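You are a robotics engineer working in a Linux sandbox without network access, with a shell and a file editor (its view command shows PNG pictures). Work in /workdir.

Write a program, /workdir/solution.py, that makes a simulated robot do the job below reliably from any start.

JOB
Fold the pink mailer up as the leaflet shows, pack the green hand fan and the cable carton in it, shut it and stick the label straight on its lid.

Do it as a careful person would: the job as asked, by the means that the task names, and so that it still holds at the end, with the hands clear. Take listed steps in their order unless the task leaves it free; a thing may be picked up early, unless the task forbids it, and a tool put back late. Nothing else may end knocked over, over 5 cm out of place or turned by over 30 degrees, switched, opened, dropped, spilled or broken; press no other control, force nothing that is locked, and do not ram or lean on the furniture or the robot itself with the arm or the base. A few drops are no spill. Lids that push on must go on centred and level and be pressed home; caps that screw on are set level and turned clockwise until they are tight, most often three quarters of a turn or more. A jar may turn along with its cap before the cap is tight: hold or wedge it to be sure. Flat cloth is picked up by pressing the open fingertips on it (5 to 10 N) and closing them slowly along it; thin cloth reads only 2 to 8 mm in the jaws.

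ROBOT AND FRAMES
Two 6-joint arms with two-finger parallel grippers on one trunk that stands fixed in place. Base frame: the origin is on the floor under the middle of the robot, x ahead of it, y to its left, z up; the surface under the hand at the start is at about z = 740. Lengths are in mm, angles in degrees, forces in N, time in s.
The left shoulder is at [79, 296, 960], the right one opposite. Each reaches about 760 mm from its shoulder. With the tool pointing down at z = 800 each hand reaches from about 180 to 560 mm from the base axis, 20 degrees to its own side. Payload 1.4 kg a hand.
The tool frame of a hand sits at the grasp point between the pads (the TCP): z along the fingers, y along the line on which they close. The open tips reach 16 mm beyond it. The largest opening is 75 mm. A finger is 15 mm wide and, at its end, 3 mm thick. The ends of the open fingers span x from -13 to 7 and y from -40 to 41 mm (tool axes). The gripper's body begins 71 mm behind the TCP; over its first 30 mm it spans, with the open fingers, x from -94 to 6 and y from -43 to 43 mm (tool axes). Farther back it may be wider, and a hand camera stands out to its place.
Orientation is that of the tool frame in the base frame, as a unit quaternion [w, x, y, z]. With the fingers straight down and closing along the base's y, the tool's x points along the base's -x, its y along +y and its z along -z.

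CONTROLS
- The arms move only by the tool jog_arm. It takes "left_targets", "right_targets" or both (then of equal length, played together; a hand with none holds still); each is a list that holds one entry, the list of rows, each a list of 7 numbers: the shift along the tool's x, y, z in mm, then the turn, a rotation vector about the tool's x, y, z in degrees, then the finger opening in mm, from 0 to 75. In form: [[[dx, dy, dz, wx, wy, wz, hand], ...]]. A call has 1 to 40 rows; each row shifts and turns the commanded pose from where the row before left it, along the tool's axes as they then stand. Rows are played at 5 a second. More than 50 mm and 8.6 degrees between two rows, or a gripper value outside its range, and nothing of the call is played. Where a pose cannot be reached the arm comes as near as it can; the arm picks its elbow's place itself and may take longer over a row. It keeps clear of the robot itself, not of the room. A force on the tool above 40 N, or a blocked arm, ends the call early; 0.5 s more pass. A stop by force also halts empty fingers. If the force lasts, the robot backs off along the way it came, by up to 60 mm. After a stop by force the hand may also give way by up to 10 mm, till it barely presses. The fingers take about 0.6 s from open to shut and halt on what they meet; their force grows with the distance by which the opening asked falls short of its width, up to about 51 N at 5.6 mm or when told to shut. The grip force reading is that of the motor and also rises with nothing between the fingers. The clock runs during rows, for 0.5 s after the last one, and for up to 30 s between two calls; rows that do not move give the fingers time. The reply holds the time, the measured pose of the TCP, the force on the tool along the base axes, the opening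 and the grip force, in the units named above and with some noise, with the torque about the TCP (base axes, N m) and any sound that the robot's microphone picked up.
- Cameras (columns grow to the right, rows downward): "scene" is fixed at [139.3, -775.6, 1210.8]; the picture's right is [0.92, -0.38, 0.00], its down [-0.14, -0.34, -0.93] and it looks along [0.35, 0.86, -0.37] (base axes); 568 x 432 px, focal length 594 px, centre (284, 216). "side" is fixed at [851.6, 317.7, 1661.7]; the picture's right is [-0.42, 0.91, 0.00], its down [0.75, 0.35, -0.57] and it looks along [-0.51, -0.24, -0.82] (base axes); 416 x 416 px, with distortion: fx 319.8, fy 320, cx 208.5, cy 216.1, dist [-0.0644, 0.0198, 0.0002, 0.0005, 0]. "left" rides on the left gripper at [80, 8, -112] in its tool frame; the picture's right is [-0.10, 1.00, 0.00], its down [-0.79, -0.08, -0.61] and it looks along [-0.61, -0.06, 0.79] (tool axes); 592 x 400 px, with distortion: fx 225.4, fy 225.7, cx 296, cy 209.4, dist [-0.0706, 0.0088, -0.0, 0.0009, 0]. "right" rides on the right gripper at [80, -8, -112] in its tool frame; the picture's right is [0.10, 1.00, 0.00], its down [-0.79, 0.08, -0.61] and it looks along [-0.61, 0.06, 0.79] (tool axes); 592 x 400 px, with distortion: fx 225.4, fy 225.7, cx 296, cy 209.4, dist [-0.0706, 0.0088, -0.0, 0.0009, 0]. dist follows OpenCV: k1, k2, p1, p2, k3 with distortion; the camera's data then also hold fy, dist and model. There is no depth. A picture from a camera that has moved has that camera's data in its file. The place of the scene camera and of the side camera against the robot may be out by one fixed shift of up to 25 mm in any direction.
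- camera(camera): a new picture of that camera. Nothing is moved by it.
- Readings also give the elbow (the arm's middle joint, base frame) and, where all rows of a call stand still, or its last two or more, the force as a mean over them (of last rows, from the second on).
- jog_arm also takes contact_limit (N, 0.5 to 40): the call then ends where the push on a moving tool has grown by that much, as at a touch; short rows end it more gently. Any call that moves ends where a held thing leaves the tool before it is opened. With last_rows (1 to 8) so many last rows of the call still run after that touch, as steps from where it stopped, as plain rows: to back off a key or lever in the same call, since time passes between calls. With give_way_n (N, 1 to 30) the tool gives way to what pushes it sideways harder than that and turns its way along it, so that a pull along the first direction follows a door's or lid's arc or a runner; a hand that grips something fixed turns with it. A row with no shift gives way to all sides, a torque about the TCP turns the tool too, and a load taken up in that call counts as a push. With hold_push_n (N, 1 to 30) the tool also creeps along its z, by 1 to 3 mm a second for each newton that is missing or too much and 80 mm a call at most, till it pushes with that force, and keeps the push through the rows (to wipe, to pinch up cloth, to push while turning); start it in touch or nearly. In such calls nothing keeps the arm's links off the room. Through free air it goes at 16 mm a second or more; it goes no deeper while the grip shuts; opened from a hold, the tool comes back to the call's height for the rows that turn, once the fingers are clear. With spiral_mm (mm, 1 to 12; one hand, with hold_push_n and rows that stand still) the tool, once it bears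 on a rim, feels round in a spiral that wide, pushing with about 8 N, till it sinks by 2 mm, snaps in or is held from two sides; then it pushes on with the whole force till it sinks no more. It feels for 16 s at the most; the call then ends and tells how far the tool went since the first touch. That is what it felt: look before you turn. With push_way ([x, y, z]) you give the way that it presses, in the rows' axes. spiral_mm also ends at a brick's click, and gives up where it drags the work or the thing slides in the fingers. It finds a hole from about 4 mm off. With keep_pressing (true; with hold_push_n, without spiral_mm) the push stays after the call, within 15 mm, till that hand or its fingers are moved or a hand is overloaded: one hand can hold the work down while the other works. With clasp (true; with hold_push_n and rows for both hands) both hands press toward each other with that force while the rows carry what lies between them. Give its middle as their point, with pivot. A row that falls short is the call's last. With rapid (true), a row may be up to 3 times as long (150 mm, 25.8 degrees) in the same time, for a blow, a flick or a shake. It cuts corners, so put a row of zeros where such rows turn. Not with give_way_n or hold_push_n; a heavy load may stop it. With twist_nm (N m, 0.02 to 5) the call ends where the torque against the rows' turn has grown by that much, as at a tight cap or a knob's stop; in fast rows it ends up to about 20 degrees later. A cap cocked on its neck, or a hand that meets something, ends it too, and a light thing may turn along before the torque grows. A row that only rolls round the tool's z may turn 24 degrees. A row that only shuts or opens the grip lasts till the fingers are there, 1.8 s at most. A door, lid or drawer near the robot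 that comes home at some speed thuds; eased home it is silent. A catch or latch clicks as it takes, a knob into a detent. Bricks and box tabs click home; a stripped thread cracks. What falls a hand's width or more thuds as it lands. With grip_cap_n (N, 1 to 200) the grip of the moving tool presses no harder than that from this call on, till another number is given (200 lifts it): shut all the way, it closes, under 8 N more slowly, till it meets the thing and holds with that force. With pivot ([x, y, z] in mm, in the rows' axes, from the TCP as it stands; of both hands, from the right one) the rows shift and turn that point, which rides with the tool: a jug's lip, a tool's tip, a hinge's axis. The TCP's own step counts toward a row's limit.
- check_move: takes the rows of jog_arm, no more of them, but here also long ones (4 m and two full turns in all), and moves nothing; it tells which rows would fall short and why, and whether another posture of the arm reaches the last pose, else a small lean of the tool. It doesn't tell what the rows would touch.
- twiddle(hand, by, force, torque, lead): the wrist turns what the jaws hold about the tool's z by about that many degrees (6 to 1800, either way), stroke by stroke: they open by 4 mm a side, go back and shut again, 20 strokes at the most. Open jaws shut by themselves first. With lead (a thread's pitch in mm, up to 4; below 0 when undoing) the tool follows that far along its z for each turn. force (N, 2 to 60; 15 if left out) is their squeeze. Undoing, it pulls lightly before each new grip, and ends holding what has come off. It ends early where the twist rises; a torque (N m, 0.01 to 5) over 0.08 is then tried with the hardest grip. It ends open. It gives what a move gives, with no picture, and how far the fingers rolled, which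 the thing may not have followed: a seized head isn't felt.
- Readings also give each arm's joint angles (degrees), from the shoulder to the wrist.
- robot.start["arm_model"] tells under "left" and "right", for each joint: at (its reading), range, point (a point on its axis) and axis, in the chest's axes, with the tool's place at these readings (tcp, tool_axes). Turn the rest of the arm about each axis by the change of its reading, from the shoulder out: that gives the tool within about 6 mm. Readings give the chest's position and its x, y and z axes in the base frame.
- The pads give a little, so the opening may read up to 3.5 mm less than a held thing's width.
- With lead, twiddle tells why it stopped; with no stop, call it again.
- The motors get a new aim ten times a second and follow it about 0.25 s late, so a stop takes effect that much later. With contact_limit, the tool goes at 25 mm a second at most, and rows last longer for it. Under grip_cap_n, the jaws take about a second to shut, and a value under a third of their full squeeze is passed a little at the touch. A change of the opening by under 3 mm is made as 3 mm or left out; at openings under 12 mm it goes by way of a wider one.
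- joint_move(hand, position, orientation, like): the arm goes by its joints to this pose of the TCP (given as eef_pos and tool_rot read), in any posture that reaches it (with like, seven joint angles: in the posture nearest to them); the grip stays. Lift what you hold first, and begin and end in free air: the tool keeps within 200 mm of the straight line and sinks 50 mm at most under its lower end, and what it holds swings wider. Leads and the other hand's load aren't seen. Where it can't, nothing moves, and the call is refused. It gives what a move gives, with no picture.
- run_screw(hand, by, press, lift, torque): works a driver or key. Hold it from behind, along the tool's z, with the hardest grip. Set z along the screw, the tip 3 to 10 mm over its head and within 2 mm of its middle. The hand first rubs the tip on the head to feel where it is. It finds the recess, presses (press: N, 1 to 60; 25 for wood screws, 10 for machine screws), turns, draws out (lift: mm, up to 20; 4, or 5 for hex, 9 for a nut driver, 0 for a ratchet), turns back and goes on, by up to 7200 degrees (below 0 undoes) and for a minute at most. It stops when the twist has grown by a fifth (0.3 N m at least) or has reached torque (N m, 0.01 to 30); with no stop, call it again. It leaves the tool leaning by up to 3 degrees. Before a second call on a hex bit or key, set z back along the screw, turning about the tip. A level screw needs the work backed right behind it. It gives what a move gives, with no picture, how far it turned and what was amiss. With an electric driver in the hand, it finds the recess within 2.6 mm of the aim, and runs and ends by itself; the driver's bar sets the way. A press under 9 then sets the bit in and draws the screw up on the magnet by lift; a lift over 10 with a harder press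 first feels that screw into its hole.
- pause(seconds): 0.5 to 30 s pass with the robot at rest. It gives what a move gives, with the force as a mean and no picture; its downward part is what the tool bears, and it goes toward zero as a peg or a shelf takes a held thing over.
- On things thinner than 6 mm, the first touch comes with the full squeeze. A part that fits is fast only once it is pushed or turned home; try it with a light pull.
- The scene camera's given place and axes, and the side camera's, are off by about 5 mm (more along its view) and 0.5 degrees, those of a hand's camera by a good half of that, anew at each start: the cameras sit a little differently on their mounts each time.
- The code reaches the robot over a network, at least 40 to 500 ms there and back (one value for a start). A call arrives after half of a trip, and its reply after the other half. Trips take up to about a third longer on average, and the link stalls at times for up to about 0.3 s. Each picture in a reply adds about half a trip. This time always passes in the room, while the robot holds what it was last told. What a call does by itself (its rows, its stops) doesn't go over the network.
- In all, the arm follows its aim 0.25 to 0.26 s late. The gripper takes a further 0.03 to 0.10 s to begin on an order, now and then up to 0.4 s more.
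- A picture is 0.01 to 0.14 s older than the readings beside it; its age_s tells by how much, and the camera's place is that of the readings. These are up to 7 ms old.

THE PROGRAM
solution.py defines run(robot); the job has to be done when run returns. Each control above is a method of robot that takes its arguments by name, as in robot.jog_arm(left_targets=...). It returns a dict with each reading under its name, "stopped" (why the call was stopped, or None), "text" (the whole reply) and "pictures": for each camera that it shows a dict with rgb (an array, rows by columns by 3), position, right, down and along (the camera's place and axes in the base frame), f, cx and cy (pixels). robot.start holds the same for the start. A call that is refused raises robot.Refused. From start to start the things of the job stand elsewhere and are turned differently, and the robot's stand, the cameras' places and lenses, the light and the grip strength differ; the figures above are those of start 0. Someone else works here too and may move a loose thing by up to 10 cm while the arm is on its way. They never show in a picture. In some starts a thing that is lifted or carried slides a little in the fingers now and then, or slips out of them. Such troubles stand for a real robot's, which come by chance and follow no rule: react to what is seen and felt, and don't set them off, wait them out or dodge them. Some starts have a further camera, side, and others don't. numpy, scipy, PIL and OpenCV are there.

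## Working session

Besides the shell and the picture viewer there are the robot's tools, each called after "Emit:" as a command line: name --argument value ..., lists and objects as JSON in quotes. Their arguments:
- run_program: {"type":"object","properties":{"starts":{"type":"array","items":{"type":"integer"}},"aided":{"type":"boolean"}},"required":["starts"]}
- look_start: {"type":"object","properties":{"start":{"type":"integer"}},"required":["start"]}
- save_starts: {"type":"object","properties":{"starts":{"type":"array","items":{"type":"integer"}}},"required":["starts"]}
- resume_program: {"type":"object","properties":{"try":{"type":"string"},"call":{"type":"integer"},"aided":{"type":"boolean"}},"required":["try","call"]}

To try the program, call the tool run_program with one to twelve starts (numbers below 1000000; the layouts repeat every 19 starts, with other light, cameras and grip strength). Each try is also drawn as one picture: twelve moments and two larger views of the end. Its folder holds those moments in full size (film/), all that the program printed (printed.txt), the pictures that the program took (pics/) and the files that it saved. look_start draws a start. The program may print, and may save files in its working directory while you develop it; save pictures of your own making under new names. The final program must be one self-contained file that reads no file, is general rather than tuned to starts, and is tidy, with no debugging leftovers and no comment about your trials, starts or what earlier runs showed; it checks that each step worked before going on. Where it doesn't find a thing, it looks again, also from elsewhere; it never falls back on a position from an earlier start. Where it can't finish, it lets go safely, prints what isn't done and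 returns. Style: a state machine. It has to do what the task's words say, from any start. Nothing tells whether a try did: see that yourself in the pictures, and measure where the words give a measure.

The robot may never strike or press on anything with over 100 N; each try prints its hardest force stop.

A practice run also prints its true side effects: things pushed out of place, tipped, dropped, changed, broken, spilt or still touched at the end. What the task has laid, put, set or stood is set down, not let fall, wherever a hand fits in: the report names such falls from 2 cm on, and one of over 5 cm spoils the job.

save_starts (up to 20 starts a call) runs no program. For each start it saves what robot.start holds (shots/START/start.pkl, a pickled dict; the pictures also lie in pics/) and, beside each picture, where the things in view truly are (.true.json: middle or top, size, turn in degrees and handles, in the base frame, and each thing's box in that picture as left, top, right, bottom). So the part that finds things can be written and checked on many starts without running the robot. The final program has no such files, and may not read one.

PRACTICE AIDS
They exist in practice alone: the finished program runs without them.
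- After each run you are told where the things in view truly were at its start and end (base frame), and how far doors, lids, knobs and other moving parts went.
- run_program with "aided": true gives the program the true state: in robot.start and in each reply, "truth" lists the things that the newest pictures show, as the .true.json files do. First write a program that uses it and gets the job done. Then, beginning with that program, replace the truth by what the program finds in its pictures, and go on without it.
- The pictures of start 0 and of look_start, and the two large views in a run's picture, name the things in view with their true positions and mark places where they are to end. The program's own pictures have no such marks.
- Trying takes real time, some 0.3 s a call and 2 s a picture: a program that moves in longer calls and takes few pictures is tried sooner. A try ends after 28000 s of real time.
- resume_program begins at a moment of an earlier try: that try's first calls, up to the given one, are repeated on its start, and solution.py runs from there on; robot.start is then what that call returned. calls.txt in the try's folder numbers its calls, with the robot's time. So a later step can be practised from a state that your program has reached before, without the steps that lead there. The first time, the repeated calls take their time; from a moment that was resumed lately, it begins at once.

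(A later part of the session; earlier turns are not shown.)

Emit:
resume_program --try "097_start61" --call 187 --aided true

```text
start 61: the program ran to its end; ended at 704 s after 288 calls; force stops 4, the hardest at 40 N; side effects: none; picture: runs/099_start61/film.png
truly, at the start (base frame, mm): pink mailer middle [395.0, -92.0, 741.0], turned -120.0 degrees; green hand fan middle [449.0, 422.0, 761.0], turned -127.0 degrees; pink mailer inside top [399.0, -94.0, 743.0], turned -120.0 degrees; cable carton middle [436.0, 246.0, 749.0], turned -107.0 degrees; label middle [497.0, -419.0, 815.0], turned -99.0 degrees; pink mailer left front ear middle [379.0, 76.0, 741.0], turned to -0.0 degrees (shut 90.0, open 0.0); pink mailer left wall top middle [491.0, 75.0, 741.0], turned to 0.0 degrees (shut 90.0, open 0.0); pink mailer left inner wall middle [511.0, 110.0, 741.0], turned to 0.0 degrees (shut 90.0, open 0.0); pink mailer left outer wall middle [471.0, 39.0, 741.0], turned to 0.0 degrees (shut 90.0, open 0.0); pink mailer right front ear middle [242.0, -162.0, 741.0], turned to -0.0 degrees (shut 90.0, open 0.0); pink mailer right outer wall middle [320.0, -222.0, 741.0], turned to -0.0 degrees (shut 90.0, open 0.0); pink mailer front wall middle [310.0, -42.0, 741.0], turned to 0.0 degrees (shut 90.0, open 0.0); pink mailer right wall top middle [300.0, -258.0, 741.0], turned to 0.0 degrees (shut 90.0, open 0.0); pink mailer right inner wall middle [280.0, -293.0, 741.0], turned to 0.0 degrees (shut 90.0, open 0.0); pink mailer right back ear middle [412.0, -260.0, 741.0], turned to 0.0 degrees (shut 90.0, open 0.0); pink mailer back wall middle [481.0, -141.0, 741.0], turned to -0.0 degrees (shut 90.0, open 0.0)
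truly, at the end (base frame, mm): pink mailer middle [377.0, 15.0, 741.0], turned -89.0 degrees; green hand fan middle [423.0, 462.0, 761.0], turned -91.0 degrees; pink mailer inside top [381.0, 16.0, 743.0], turned -89.0 degrees; cable carton middle [605.0, 444.0, 749.0], turned 149.0 degrees; label middle [497.0, -419.0, 815.0], turned -99.0 degrees; pink mailer left lid wing middle [442.0, 147.0, 876.0], turned to -2.7 degrees (shut 90.0, open 0.0); pink mailer left inner wall middle [373.0, 236.0, 771.0], turned to 0.7 degrees (shut 90.0, open 0.0); pink mailer right lid wing middle [445.0, -114.0, 876.0], turned to 0.2 degrees (shut 90.0, open 0.0); pink mailer right wall top middle [378.0, -95.0, 817.0], turned to 87.4 degrees (shut 90.0, open 0.0); pink mailer left front ear middle [332.0, 144.0, 778.0], turned to 46.7 degrees (shut 90.0, open 0.0); pink mailer left wall top middle [373.0, 206.0, 744.0], turned to 41.5 degrees (shut 90.0, open 0.0); pink mailer left back ear middle [413.0, 140.0, 778.0], turned to 59.8 degrees (shut 90.0, open 0.0); pink mailer right outer wall middle [379.0, -98.0, 779.0], turned to 89.6 degrees (shut 90.0, open 0.0); pink mailer right inner wall middle [378.0, -91.0, 780.0], turned to 92.0 degrees (shut 90.0, open 0.0); pink mailer right front ear middle [344.0, -95.0, 779.0], turned to 89.5 degrees (shut 90.0, open 0.0); pink mailer right back ear middle [413.0, -94.0, 778.0], turned to 89.5 degrees (shut 90.0, open 0.0)
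truly, parts that move: pink mailer left front ear turns from 90 (shut) to 0 (open) degrees: -0 at the start, -9.1 to 151.7 on the way, 46.7 at the end; pink mailer left wall top turns from 90 (shut) to 0 (open) degrees: 0 at the start, 0 to 41.8 on the way, 41.5 at the end; pink mailer left inner wall turns from 90 (shut) to 0 (open) degrees: 0 at the start, -0.6 to 14.9 on the way, 0.7 at the end; pink mailer left outer wall turns from 90 (shut) to 0 (open) degrees: 0 at the start, -0.7 to 4.6 on the way, 0 at the end; pink mailer right front ear turns from 90 (shut) to 0 (open) degrees: -0 at the start, -0 to 90.3 on the way, 89.5 at the end; pink mailer right outer wall turns from 90 (shut) to 0 (open) degrees: -0 at the start, -0 to 90.4 on the way, 89.6 at the end; pink mailer front wall turns from 90 (shut) to 0 (open) degrees: 0 at the start, 0 to 89 on the way, 88.2 at the end; pink mailer right wall top turns from 90 (shut) to 0 (open) degrees: 0 at the start, 0 to 91.4 on the way, 87.4 at the end
roll_left_side roll_left_side t=702 4 troubles
```

```bash
cd /workdir; d=$(ls -d runs/* | tail -1); cat $d/dev.txt | cut -c1-200; cd t; python3 tr.py $(basename $d | sed 's/_start/:/') 215 300 Lout,Ltop,Linn,Lbe,Rtop | tail -22 | cut -c1-170
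```

```text
from /workdir/tmp/snaps/097_61_187.pkl 0.28
188 off      out=65 top=35 inn=67 fe=84 be=84 tip[  -9 -112   93] w30.2 F[4 1 0] box375,12,-1  
  at 188 ['_run_module_as_main', '_run_code', '<module>', 'run', 'EXP', 'do', 'follow', 'play'] w 0.0 30.2
#192 trouble front=85/81 back=83/81? Lfe=-7/-9 Lbe=-10/-10 Lwin=24/24? Rfe=77/84 Rbe=78/84 Rout=0/64 Rtop=17/35 Rinn=1/67 box[375.  12.  -1.] err[-0.9  0.5  0.1]
  find 695 696 [0.3 0.2 0. ]
#204 check Rout=49/50 Rtop=20/33 Rinn=77/64 box[375.  12.  -1.] err[-0.7 -0.4  0.2]
  VISION Rtop 20 is 33
  VISION Rinn 77 is 64
#204 recovered front=82/81? back=80/81? Lfe=-10/-9 Lbe=-9/-10 Lwin=24/24 Rfe=77/80 Rbe=77/80 Rout=49/50 Rtop=20/33 Rinn=77/64 box[375.  12.  -1.] err[-0.7 -0.4  0.2]
207 do       out=-0 top=1 inn=-0 fe=-9 be=-10 tip[-26 161   2] w0.0 F[ 0  1 18] box375,12,-1  
210 back     out=50 top=33 inn=65 fe=80 be=80 tip[   6 -144   85] w74.9 F[0 0 2] box375,12,-1  
211 back     out=61 top=34 inn=66 fe=82 be=82 tip[   3 -119   84] w74.9 F[-1 -2  1] box375,12,-1  
212 back     out=77 top=34 inn=66 fe=86 be=86 tip[ -4 -97  80] w74.9 F[-2 -2  1] box375,12,-1  
213 back     out=80 top=36 inn=74 fe=87 be=90 tip[ -9 -91  70] w74.9 F[-1 -3  0] box375,12,-1  
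  NOTE 214 ['stopped in row 13 (right hand): the held thing left the tool; the commanded pose is now the measured one']
215 do       out=90 top=51 inn=111 fe=90 be=90 tip[ -10 -103   23] w28.3 F[-3 -1  4] box375,13,-1  
216 do       out=90 top=56 inn=123 fe=90 be=90 tip[  -4 -113   18] w8.3 F[-3 -1  1] box376,13,0  
217 do       out=90 top=55 inn=122 fe=90 be=90 tip[  -3 -111   17] w12.2 F[-3 -3  6] box376,13,0  
218 do       out=90 top=64 inn=115 fe=90 be=90 tip[  -5 -113   11] w10.7 F[-4  2 27] box376,13,0  
219 do       out=90 top=68 inn=109 fe=90 be=90 tip[  -6 -114    8] w12.5 F[-3  1 26] box376,13,0  
220 do       out=90 top=70 inn=109 fe=90 be=90 tip[  -8 -114    6] w12.2 F[-4  1 28] box377,13,0  
221 do       out=90 top=70 inn=109 fe=90 be=90 tip[  -9 -115    5] w12.5 F[-3  1 31] box377,13,0  
222 do       out=90 top=70 inn=109 fe=90 be=90 tip[  -9 -115    5] w12.5 F[-4  2 31] box377,13,0  
  NOTE 223 ['heard: click, click']
223 do       out=90 top=81 inn=98 fe=90 be=90 tip[  -9 -115    4] w12.5 F[-4  1 30] box377,13,0  2
224 do       out=90 top=91 inn=90 fe=90 be=90 tip[  -8 -115    3] w12.5 F[-4  2 30] box377,13,0  2
225 do       out=90 top=90 inn=89 fe=90 be=90 tip[  -8 -112   93] w29.4 F[0 0 0] box377,13,0  2
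#225 == flatten_wing t=439 Lfe=-9/-9 Lbe=-9/-10 Lwin=25/24? box[377.  13.   0.] err[-3.7  0.6 -0.5]
#235 check Lwin=-1/-3 box[377.  13.   0.] err[-1.  -1.6 -0.1]
#235 == fold_left_ears t=457 Lfe=-8/-9 Lbe=-10/-10 box[377.  13.   0.] err[-1.  -1.6 -0.1]
#242 check Lfe=78/77 box[377.  13.   0.] err[ 0.  -0.5 -0.1]
#249 check Lbe=77/76 box[377.  13.   0.] err[-0.2 -0.9  0. ]
  VISION Lfe 76 is 62
#249 == roll_left_side t=485 Lfe=76/62 Lbe=77/76 box[377.  13.   0.] err[-0.2 -0.9  0. ]
#259 check Ltop=9/8 Linn=-0/0 box[377.  12.   0.] err[-0.2 -1.1 -0. ]
  VISION Lfe 72 is 62
#269 check Ltop=10/11 Linn=2/1 box[377.  12.   0.] err[-0.  -1.1 -0. ]
  NOTE 279 ['stopped in row 5 (left hand): the force on the tool passed its limit at 40 N (the readings are from after the stop); the commanded pose is now the measured one']
roll_left_side: the move was stopped: stopped in row 5 (left hand): the force on the tool passed its limit at 40 N (the readings are from after the stop); the commanded pose is now the measured one
  at 279 ['state', 'roll_left_side', 'roll_side', 'lock_side', 'do', 'follow', 'play'] w 0.0 9.1
#283 trouble Lfe=63/46 Lbe=77/60 Ltop=10/41 box[379.  13.   0.] err[-1.4 -4.3  0.1]
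  find 737 736 [-0.7  0.9  0.1]
#295 check Lout=1/0? Ltop=29/41 Linn=10/-1 box[377.  13.   0.] err[-1.  -0.8  0.2]
  VISION Lbe 75 is 60
  VISION Ltop 29 is 41
  VISION Linn 10 is -1
#295 recovered Lfe=57/55 Lbe=75/60 Ltop=29/41 Linn=10/-1 box[377.  13.   0.] err[-1.  -0.8  0.2]
#295 == roll_left_side t=560 Lfe=57/55 Lbe=75/60 Ltop=29/41 Linn=10/-1 box[377.  13.   0.] err[-1.  -0.8  0.2]
  NOTE 301 ['stopped in row 8 (left hand): the force on the tool passed its limit at 40 N (the readings are from after the stop); the commanded pose is now the measured one']
roll_left_side: the move was stopped: stopped in row 8 (left hand): the force on the tool passed its limit at 40 N (the readings are from after the stop); the commanded pose is now the measured one
  at 301 ['state', 'roll_left_side', 'roll_side', 'do', 'follow', 'play'] w 0.0 9.1
#305 trouble Lfe=57/55 Lbe=71/60? Lwin=-3/-3? Ltop=31/41 Linn=9/-1 box[378.  14.   0.] err[-1.  -3.   0.9]
  find 831 810 [ 0.   0.2 -0.1]
#317 check Lout=1/0 Ltop=32/41 Linn=7/-1 box[378.  14.   0.] err[-1.2 -1.4  0.4]
  VISION Ltop 32 is 41
#317 recovered Lfe=56/56 Lbe=60/60 Ltop=32/41 Linn=7/-1 box[378.  14.   0.] err[-1.2 -1.4  0.4]
#317 == roll_left_side t=587 Lfe=56/56 Lbe=60/60 Ltop=32/41 Linn=7/-1 box[378.  14.   0.] err[-1.2 -1.4  0.4]
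  NOTE 330 ['stopped in row 4 (left hand): the force on the tool passed its limit at 40 N (the readings are from after the stop); the commanded pose is now the measured one']
roll_left_side: the move was stopped: stopped in row 4 (left hand): the force on the tool passed its limit at 40 N (the readings are from after the stop); the commanded pose is now the measured one
  at 330 ['state', 'roll_left_side', 'roll_side', 'lock_side', 'do', 'follow', 'play'] w 1.0 9.1
#334 trouble Lfe=56/34 Lbe=59/60 Lwin=-3/-3 Ltop=33/42 Linn=6/0 box[379.  14.   0.] err[-1.3 -2.9  0.9]
  find 842 826 [-0.6  0.3  0. ]
  weak 346 sc270/277 si136/205 ri199/215 le221/262
#346 check Lout=2/0? Ltop=33/42 Linn=7/0 box[377.  14.   1.] err[-0.6 -0.6 -0.2]
  VISION Ltop 33 is 42
#346 recovered Lfe=48/47 Lbe=60/60 Ltop=33/42 Linn=7/0 box[377.  14.   1.] err[-0.6 -0.6 -0.2]
#346 == roll_left_side t=643 Lfe=48/47 Lbe=60/60 Ltop=33/42 Linn=7/0 box[377.  14.   1.] err[-0.6 -0.6 -0.2]
  NOTE 360 ['stopped in row 4 (left hand): the force on the tool passed its limit at 40 N (the readings are from after the stop); the commanded pose is now the measured one']
roll_left_side: the move was stopped: stopped in row 4 (left hand): the force on the tool passed its limit at 40 N (the readings are from after the stop); the commanded pose is now the measured one
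  at 360 ['state', 'roll_left_side', 'roll_side', 'lock_side', 'do', 'follow', 'play'] w 0.0 9.1
#364 trouble Lfe=48/38 Lbe=59/60 Lwin=-3/-3 Ltop=34/42 Linn=6/1 box[379.  15.   1.] err[-1.6 -2.7  0.1]
  find 835 821 [-0.6  0.3  0. ]
  weak 376 sc276/280 si150/218 ri198/209 le214/247
#376 check Lout=2/0? Ltop=33/42 Linn=7/1 box[377.  15.   1.] err[-1.1 -0.5  0.1]
  VISION Ltop 33 is 42
#376 recovered Lfe=48/47 Lbe=60/60 Ltop=33/42 Linn=7/1 box[377.  15.   1.] err[-1.1 -0.5  0.1]
#376 end Lfe=48/47 Lbe=60/60 Ltop=33/42 Linn=7/1 box[377.  15.   1.] err[-1.1 -0.5  0.1]
fan[ 54. 446.  21.] yaw-92 tilt4 carton[235. 425.   9.] yaw148 tilt0 label[ 112. -436.   75.] yaw-100 tilt0
260 goto     Lout=-0 Ltop=8 Linn=0 Lbe=76? Rtop=90 | l tip[  1 256  38] aim[  1 253  62] w50.4 F[-1  0  0] box377,12,0
262 do       Lout=-0 Ltop=8 Linn=0 Lbe=76? Rtop=90 | l tip[  1 238   9] aim[ -1 250  35] w50.7 F[-1  4  0] box377,12,0
263 do       Lout=-0 Ltop=8 Linn=0 Lbe=76? Rtop=90 | l tip[  1 238  10] aim[ -1 220  12] w50.7 F[ 1  3 -1] box377,12,0
264 do       Lout=-0 Ltop=10 Linn=2 Lbe=76 Rtop=90 | l tip[  1 238  14] aim[ -1 219  15] w50.7 F[0 4 0] box377,12,0
265 do       Lout=3 Ltop=29 Linn=14 Lbe=76 Rtop=90 | l tip[  1 216  57] aim[ -1 218  21] w50.7 F[-1  3  0] box377,12,0
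266 do       Lout=-0 Ltop=11 Linn=1 Lbe=76? Rtop=90 | l tip[ -1 255  50] aim[  0 196  63] w50.4 F[ 0  0 -1] box377,12,0
270 goto     Lout=-0 Ltop=11 Linn=1 Lbe=76? Rtop=90 | l tip[ -8 293  32] aim[  0 250  53] w0.0 F[-1  0  0] box377,12,0
272 do       Lout=-0? Ltop=11? Linn=1? Lbe=76 Rtop=91 | l tip[-12  80 105] aim[ -8 288  30] w0.0 F[-3  3  0] box376,12,0
273 do       Lout=-1 Ltop=42 Linn=1? Lbe=76 Rtop=91 | l tip[-13  94  62] aim[ -8  76 114] w74.9 F[-3  3  1] box376,12,0
274 do       Lout=0 Ltop=42 Linn=-1 Lbe=74 Rtop=91 | l tip[ -6 106  16] aim[-13  90  67] w29.9 F[ 0 -2  2] box376,12,0
275 do       Lout=0 Ltop=42 Linn=-1 Lbe=60 Rtop=91 | l tip[  4 115  13] aim[-11 105  16] w0.0 F[0 1 0] box376,12,0
276 do       Lout=-0 Ltop=42 Linn=-1 Lbe=60 Rtop=91 | l tip[  6 114  11] aim[  2 110  18] w13.0 F[-2  2  2] box376,12,0
277 do       Lout=0 Ltop=42 Linn=-1 Lbe=60 Rtop=91 | l tip[  3 119   5] aim[  2 110  13] w13.0 F[-6  0 22] box376,12,0
278 do       Lout=0 Ltop=42 Linn=-1 Lbe=60 Rtop=91 | l tip[  4 120   5] aim[-40 142 -29] w13.0 F[-6 -1 24] box376,12,0
279 do       Lout=0 Ltop=42 Linn=-1 Lbe=60 Rtop=91 | l tip[ 10 112   8] aim[-47 147 -34] w0.0 F[-1  0  0] box379,13,0
284 recover  Lout=0 Ltop=41 Linn=-1 Lbe=60 Rtop=91 | l tip[-19 117  71] aim[ 10 112   8] w0.0 F[ 0  1 -1] box377,13,0
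285 let_go   Lout=0 Ltop=41 Linn=-1 Lbe=60 Rtop=90 | r tip[  -7 -109   92] aim[  -3 -106   33] w35.9 F[ 0 -1 -1] box377,13,0
286 goto     Lout=0 Ltop=41 Linn=-1 Lbe=60 Rtop=90 | l tip[ -3 204 117] aim[-13 111  81] w0.0 F[-1  0 -1] box377,13,0
287 goto     Lout=0 Ltop=41 Linn=-1 Lbe=60 Rtop=90 | r tip[  -2 -199  118] aim[  -4 -106   97] w0.0 F[-2 -1  0] box377,13,0
296 goto     Lout=0? Ltop=41 Linn=-1 Lbe=60 Rtop=90 | r tip[  -5 -110   96] aim[   1 -204  120] w40.0 F[ 0 -1 -1] box377,13,0
298 do       Lout=0? Ltop=41 Linn=-1 Lbe=60 Rtop=90 | r tip[  -9 -109   30] aim[  -3 -110   96] w9.1 F[1 1 8] box376,14,0
299 goto     Lout=0 Ltop=41 Linn=-1 Lbe=60? Rtop=90 | l tip[-18 288  26] aim[  2 196 120] w0.0 F[-1 -1  0] box376,14,0
```

```bash
cd /workdir; ls; wc -l p/*; cat b.sh; cat p/x_dev.py
```

```text
b.sh
p
pics
runs
shots
solution.py
src
start0
t
tmp
   236 p/a_geo.py
    75 p/b_mailer.py
   145 p/c0_see.py
   288 p/c1_track.py
   127 p/d_plan.py
   125 p/e_arms.py
   196 p/f_ways.py
    74 p/g_goods.py
    59 p/h_label.py
   223 p/i_bench.py
   588 p/j_job.py
    30 p/k_run.py
   145 p/x_dev.py
    13 p/y_exp.py
  2324 total
# usage: sh b.sh 'python lines (RESUME=True; STOP="pack"; GUARD=False; def EXP(j): ...)' ; t/prep.py makes the snapshots
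cd /workdir; if [ -f "$1" ]; then cp "$1" p/y_exp.py; else printf '\n%s\n' "$1" > p/y_exp.py; fi; cat p/[a-y]*_*.py > solution.py; python3 -c "exec(open('solution.py').read())"

# ================================================================ development only
import pickle, glob, os, traceback, builtins, sys, time
np.set_printoptions(suppress=True, precision=1, linewidth=200)
SHORT = {h: (h[0].upper() + {'front ear': 'fe', 'back ear': 'be'}.get(h.split(' ', 1)[1], h.split()[-1][:3]) if ' ' in h else h) for h in HINGES}
LONG = {v: k for k, v in SHORT.items()}
DRY = False; EXP = None; RESUME = False; STOP = None; GUARD = True; PEEK = True
OUT = []
def print(*a):
    line = ' '.join(map(str, a)); OUT.append(line)
    if DRY: builtins.print(line) if DRY > 1 or ':' in line else 0
    else: open('dev.txt', 'a').write(line + '\n')


def truth_of(reply):
    out = {}
    for t in reply.get('truth', []):
        n = t['name'].replace('pink mailer ', '')
        for a, b in ((' wall top', ' top'), (' lid wing', ' wing'), (' wall', ''), (' flap', ''), ('pink mailer', 'box'), ('green hand ', ''), ('cable ', '')):
            n = n.replace(a, b)
        out[n] = t
    return out


class Spy:
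    def __init__(s, robot):
        s.robot, s.start, s.Refused, s.n, s.log, s.ang, s.seen, s.tbox, s.things, s.job, s.state = robot, robot.start, robot.Refused, 0, [], dict(FLAT), {}, None, {}, None, ''
        s.checks = 0; s.note(robot.start)

    def note(s, r):
        tr = truth_of(r); s.things.update(tr); s.seen.update({k: s.n for k in tr})
        s.ang = {k: tr[k]['now'] if k in tr and 'now' in tr[k] else s.ang[k] for k in HINGES}
        if 'box' in tr: s.tbox = [*tr['box']['centre'], wrap(tr['box']['yaw'] + 90), tr['box']['tilt']]

    def fresh(s, k): return s.seen.get(k, -9) >= s.n - 4

    def thing(s, n):
        if n not in s.things: return ''
        t = s.things[n]; B = on_table(*np.array(s.tbox)[[0, 1, 3]]); return f"{n}{'' if s.fresh(n) else '?'}{apply(inv(B), t['centre']).round()} yaw{wrap(t['yaw'] - s.tbox[3]):.0f} tilt{t['tilt']}"

    def __getattr__(s, name):
        def call(**kw):
            r = getattr(s.robot, name)(**kw); j = s.job
            if name == 'check_move':
                s.checks += 1
                if 'every row' not in r['text']: print('  NOTE check', s.n, r['text'][:230])
                return r
            s.n += 1; s.note(r)
            ex = [x for x in r['text'].split('\n') if x and not x.startswith(('left_', 'right_', 'time', 'chest', 'stops so', 'left joints', 'right joints'))]
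            if ex and name != 'camera': print('  NOTE', s.n, ex)
            f = sys._getframe(1); stack = []
            while f and f.f_code.co_name != 'work': stack.append(f.f_code.co_name); f = f.f_back
            if not DRY: s.log.append(dict(n=s.n, number=s.n + s.checks, call=name, kw=kw, r=r, ang=s.ang, seen={k for k in s.seen if s.seen[k] == s.n}, tbox=s.tbox, x=j.tracker.x.copy(), P=j.tracker.P.copy() if name == 'camera' else None,
                              locked=set(j.tracker.locked), aim=dict(j.arms.aim), arms={k: v for k, v in j.arms.reply.items() if k != 'pictures'}, stack=stack[::-1], things=dict(s.things),
                              job=freeze(copy.deepcopy({k: getattr(j, k) for k in ('holding', 'things', 'carried', 'expected', 'otherwise', 'feeder', 'pinch')}))))
            return r
        return call


class Dev(Job):
    def report(s, tag, names=None):
        spy, A = s.robot, s.tracker.angles(); names = names or [k for k in HINGES if k not in s.tracker.locked and max(abs(spy.ang[k]), abs(A[k])) > 3]
        if spy.tbox is None: return print(f'#{spy.n} {tag}', s.tracker.x[Tracker.BOX], *[f'{SHORT[k]}={A[k]:.0f}' for k in names])
        tb = np.array(spy.tbox)[[0, 1, 3]]
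        print(f'#{spy.n} {tag}', *[f"{SHORT[k]}={A[k]:.0f}/{spy.ang[k]:.0f}{'' if spy.fresh(k) else '?'}" for k in names], f"box{tb.round()} err{s.tracker.x[Tracker.BOX] - tb}" + (f' TILT{spy.tbox[4]}' if spy.tbox[4] > 1 else '') + '?' * (not spy.fresh('box')))

    def agrees(s, views):
        fits = [s.tracker.update(v) for v in views]; a, d = sum(fits)
        if any(x < .7 * y for x, y in fits) or a < 40: print('  weak', s.robot.n, *[f'{v.name[:2]}{x}/{y}' for v, (x, y) in zip(views, fits)])
        return a > max(.6 * d, 20)

    def check(s, hand):
        expected = s.expected
        s.robot.log and s.robot.log[-1].update(expected=expected)
        try: super().check(hand)
        finally:
            s.report('check', list(expected)); spy = s.robot
            for k in HINGES:
                if spy.tbox and spy.fresh(k) and k not in s.tracker.locked and abs(spy.ang[k] - s.angle(k)) > 8:
                    print(f'  VISION {SHORT[k]} {s.angle(k):.0f} is {spy.ang[k]:.0f}')
                    if GUARD: s.tracker.expect(k, spy.ang[k], 3)

    def put(s, T, height):
        name = s.carried[0]; super().put(T, height)
        if not DRY: print('  put', s.robot.thing(name), s.robot.things.get(name, {}).get('centre'))

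    def in_box(s, name):
        r = super().in_box(name); print('  ', s.robot.thing(name)); return r

    def recover(s):
        print('  at', s.robot.n, s.robot.log[-1]['stack'] if s.robot.log else '', 'w', s.arms.width('left'), s.arms.width('right'))
        if PEEK and not DRY: [s.view(c) for c in (*s.fixed, *HANDS)]
        s.report('trouble'); super().recover(); s.report('recovered')


def wrapped(name):
    def state(s):
        spy = s.robot; spy.state = name
        if not DRY:
            plain = lambda o: {k: ({a: b for a, b in v.items() if a != 'pictures'} if k == 'reply' else v) for k, v in o.__dict__.items() if k not in ('robot', 'tracker', 'arms')}
            d = dict(state=name, job=plain(s), tracker=plain(s.tracker), arms=plain(s.arms), spy={k: getattr(spy, k) for k in ('n', 'ang', 'tbox', 'things', 'seen')})
            SNAPS[spy.n] = freeze(copy.deepcopy(d)); SNAPS[spy.n]['key'] = key_of(s.arms.reply)
        s.report(f'== {name} t={s.arms.reply["time_s"]:.0f}')
        if name == STOP: return 'done'
        return getattr(Job, name)(s)
    return state
for _name in STATES: setattr(Dev, _name, wrapped(_name))
SNAPS = {}
def key_of(r): return [*np.round(r['left_eef_pos'], 1), *np.round(r['right_eef_pos'], 1)]


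TUPLES = {c.__name__: c for c in (Way, Block)}
def freeze(o):
    if type(o).__name__ in TUPLES: return {'__t': type(o).__name__, 'v': freeze(list(o))}
    if isinstance(o, dict): return {k: freeze(v) for k, v in o.items()}
    return type(o)(freeze(v) for v in o) if type(o) in (list, tuple) else o
def thaw(o):
    if isinstance(o, dict): return TUPLES[o['__t']](*thaw(o['v'])) if '__t' in o else {k: thaw(v) for k, v in o.items()}
    return type(o)(thaw(v) for v in o) if type(o) in (list, tuple) else o


def run(robot):
    spy = Spy(robot); state = STATES[0]
    if RESUME:
        r = robot.start; key = np.array([*r['left_eef_pos'], *r['right_eef_pos']] if 'left_eef_pos' in r else next(iter(r['pictures'].values()))['position'])
        cands = {f: pickle.load(open(f, 'rb')) for f in glob.glob('/workdir/tmp/snaps/*.pkl')}
        f = min(cands, key=lambda f: norm(cands[f]['key'] - key) if len(cands[f]['key']) == len(key) else 1e9); print('from', f, round(norm(cands[f]['key'] - key), 2))
        d = thaw(cands[f]); state = d['state']; spy.origin = f.split('/')[-1][:-4]
        j = Dev.__new__(Dev); j.robot = spy; j.tracker = Tracker.__new__(Tracker); j.arms = Arms.__new__(Arms); j.arms.robot, j.arms.tracker = spy, j.tracker
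        j.otherwise = []; j.__dict__.update(d['job']); j.tracker.__dict__.update(d['tracker']); j.arms.__dict__.update(d['arms']); spy.__dict__.update(d['spy'])
        j.holding = {h: w and next(v for k, v in globals().items() if k.startswith('HOLD_') and norm(v.point - w.point) < 12) for h, w in j.holding.items()}
    else: j = Dev(spy)
    spy.job = j
    try: state = EXP(j) if EXP else work(j, state)
    except Exception: print('CRASH:', traceback.format_exc()[-900:])
    finally:
        j.report('end'); print(*[spy.thing(n) for n in ('fan', 'carton', 'label')])
        builtins.print(state, spy.state, f't={j.arms.reply["time_s"]:.0f}', sum(':' in l and 'NOTE' not in l for l in OUT), 'troubles')
        if not DRY: pickle.dump(spy.log, open('log.pkl', 'wb')); pickle.dump(SNAPS, open('snaps.pkl', 'wb'))
    return j


def show(j, h, tag, hs=('out', 'top', 'inn', 'fe', 'be')):
    spy, r = j.robot, j.arms.reply; W = inv(j.box) @ j.arms.where(h); c = h[0].upper(); tb = spy.tbox
    print(f'{spy.n} {tag:8}', *[f"{k}={spy.ang[LONG.get(c + k) or LONG[k]]:.0f}" + '?' * (spy.seen[LONG.get(c + k) or LONG[k]] < spy.n) for k in hs], f"tip{apply(W, TIP).round().astype(int)} w{r[h + '_width']:.1f} F{np.round(r[h + '_ft_force']).astype(int)} box{tb[0]:.0f},{tb[1]:.0f},{tb[3]:.0f}", f'tilt{tb[4]}' * (tb[4] > 1), j.arms.clicks or '')
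```

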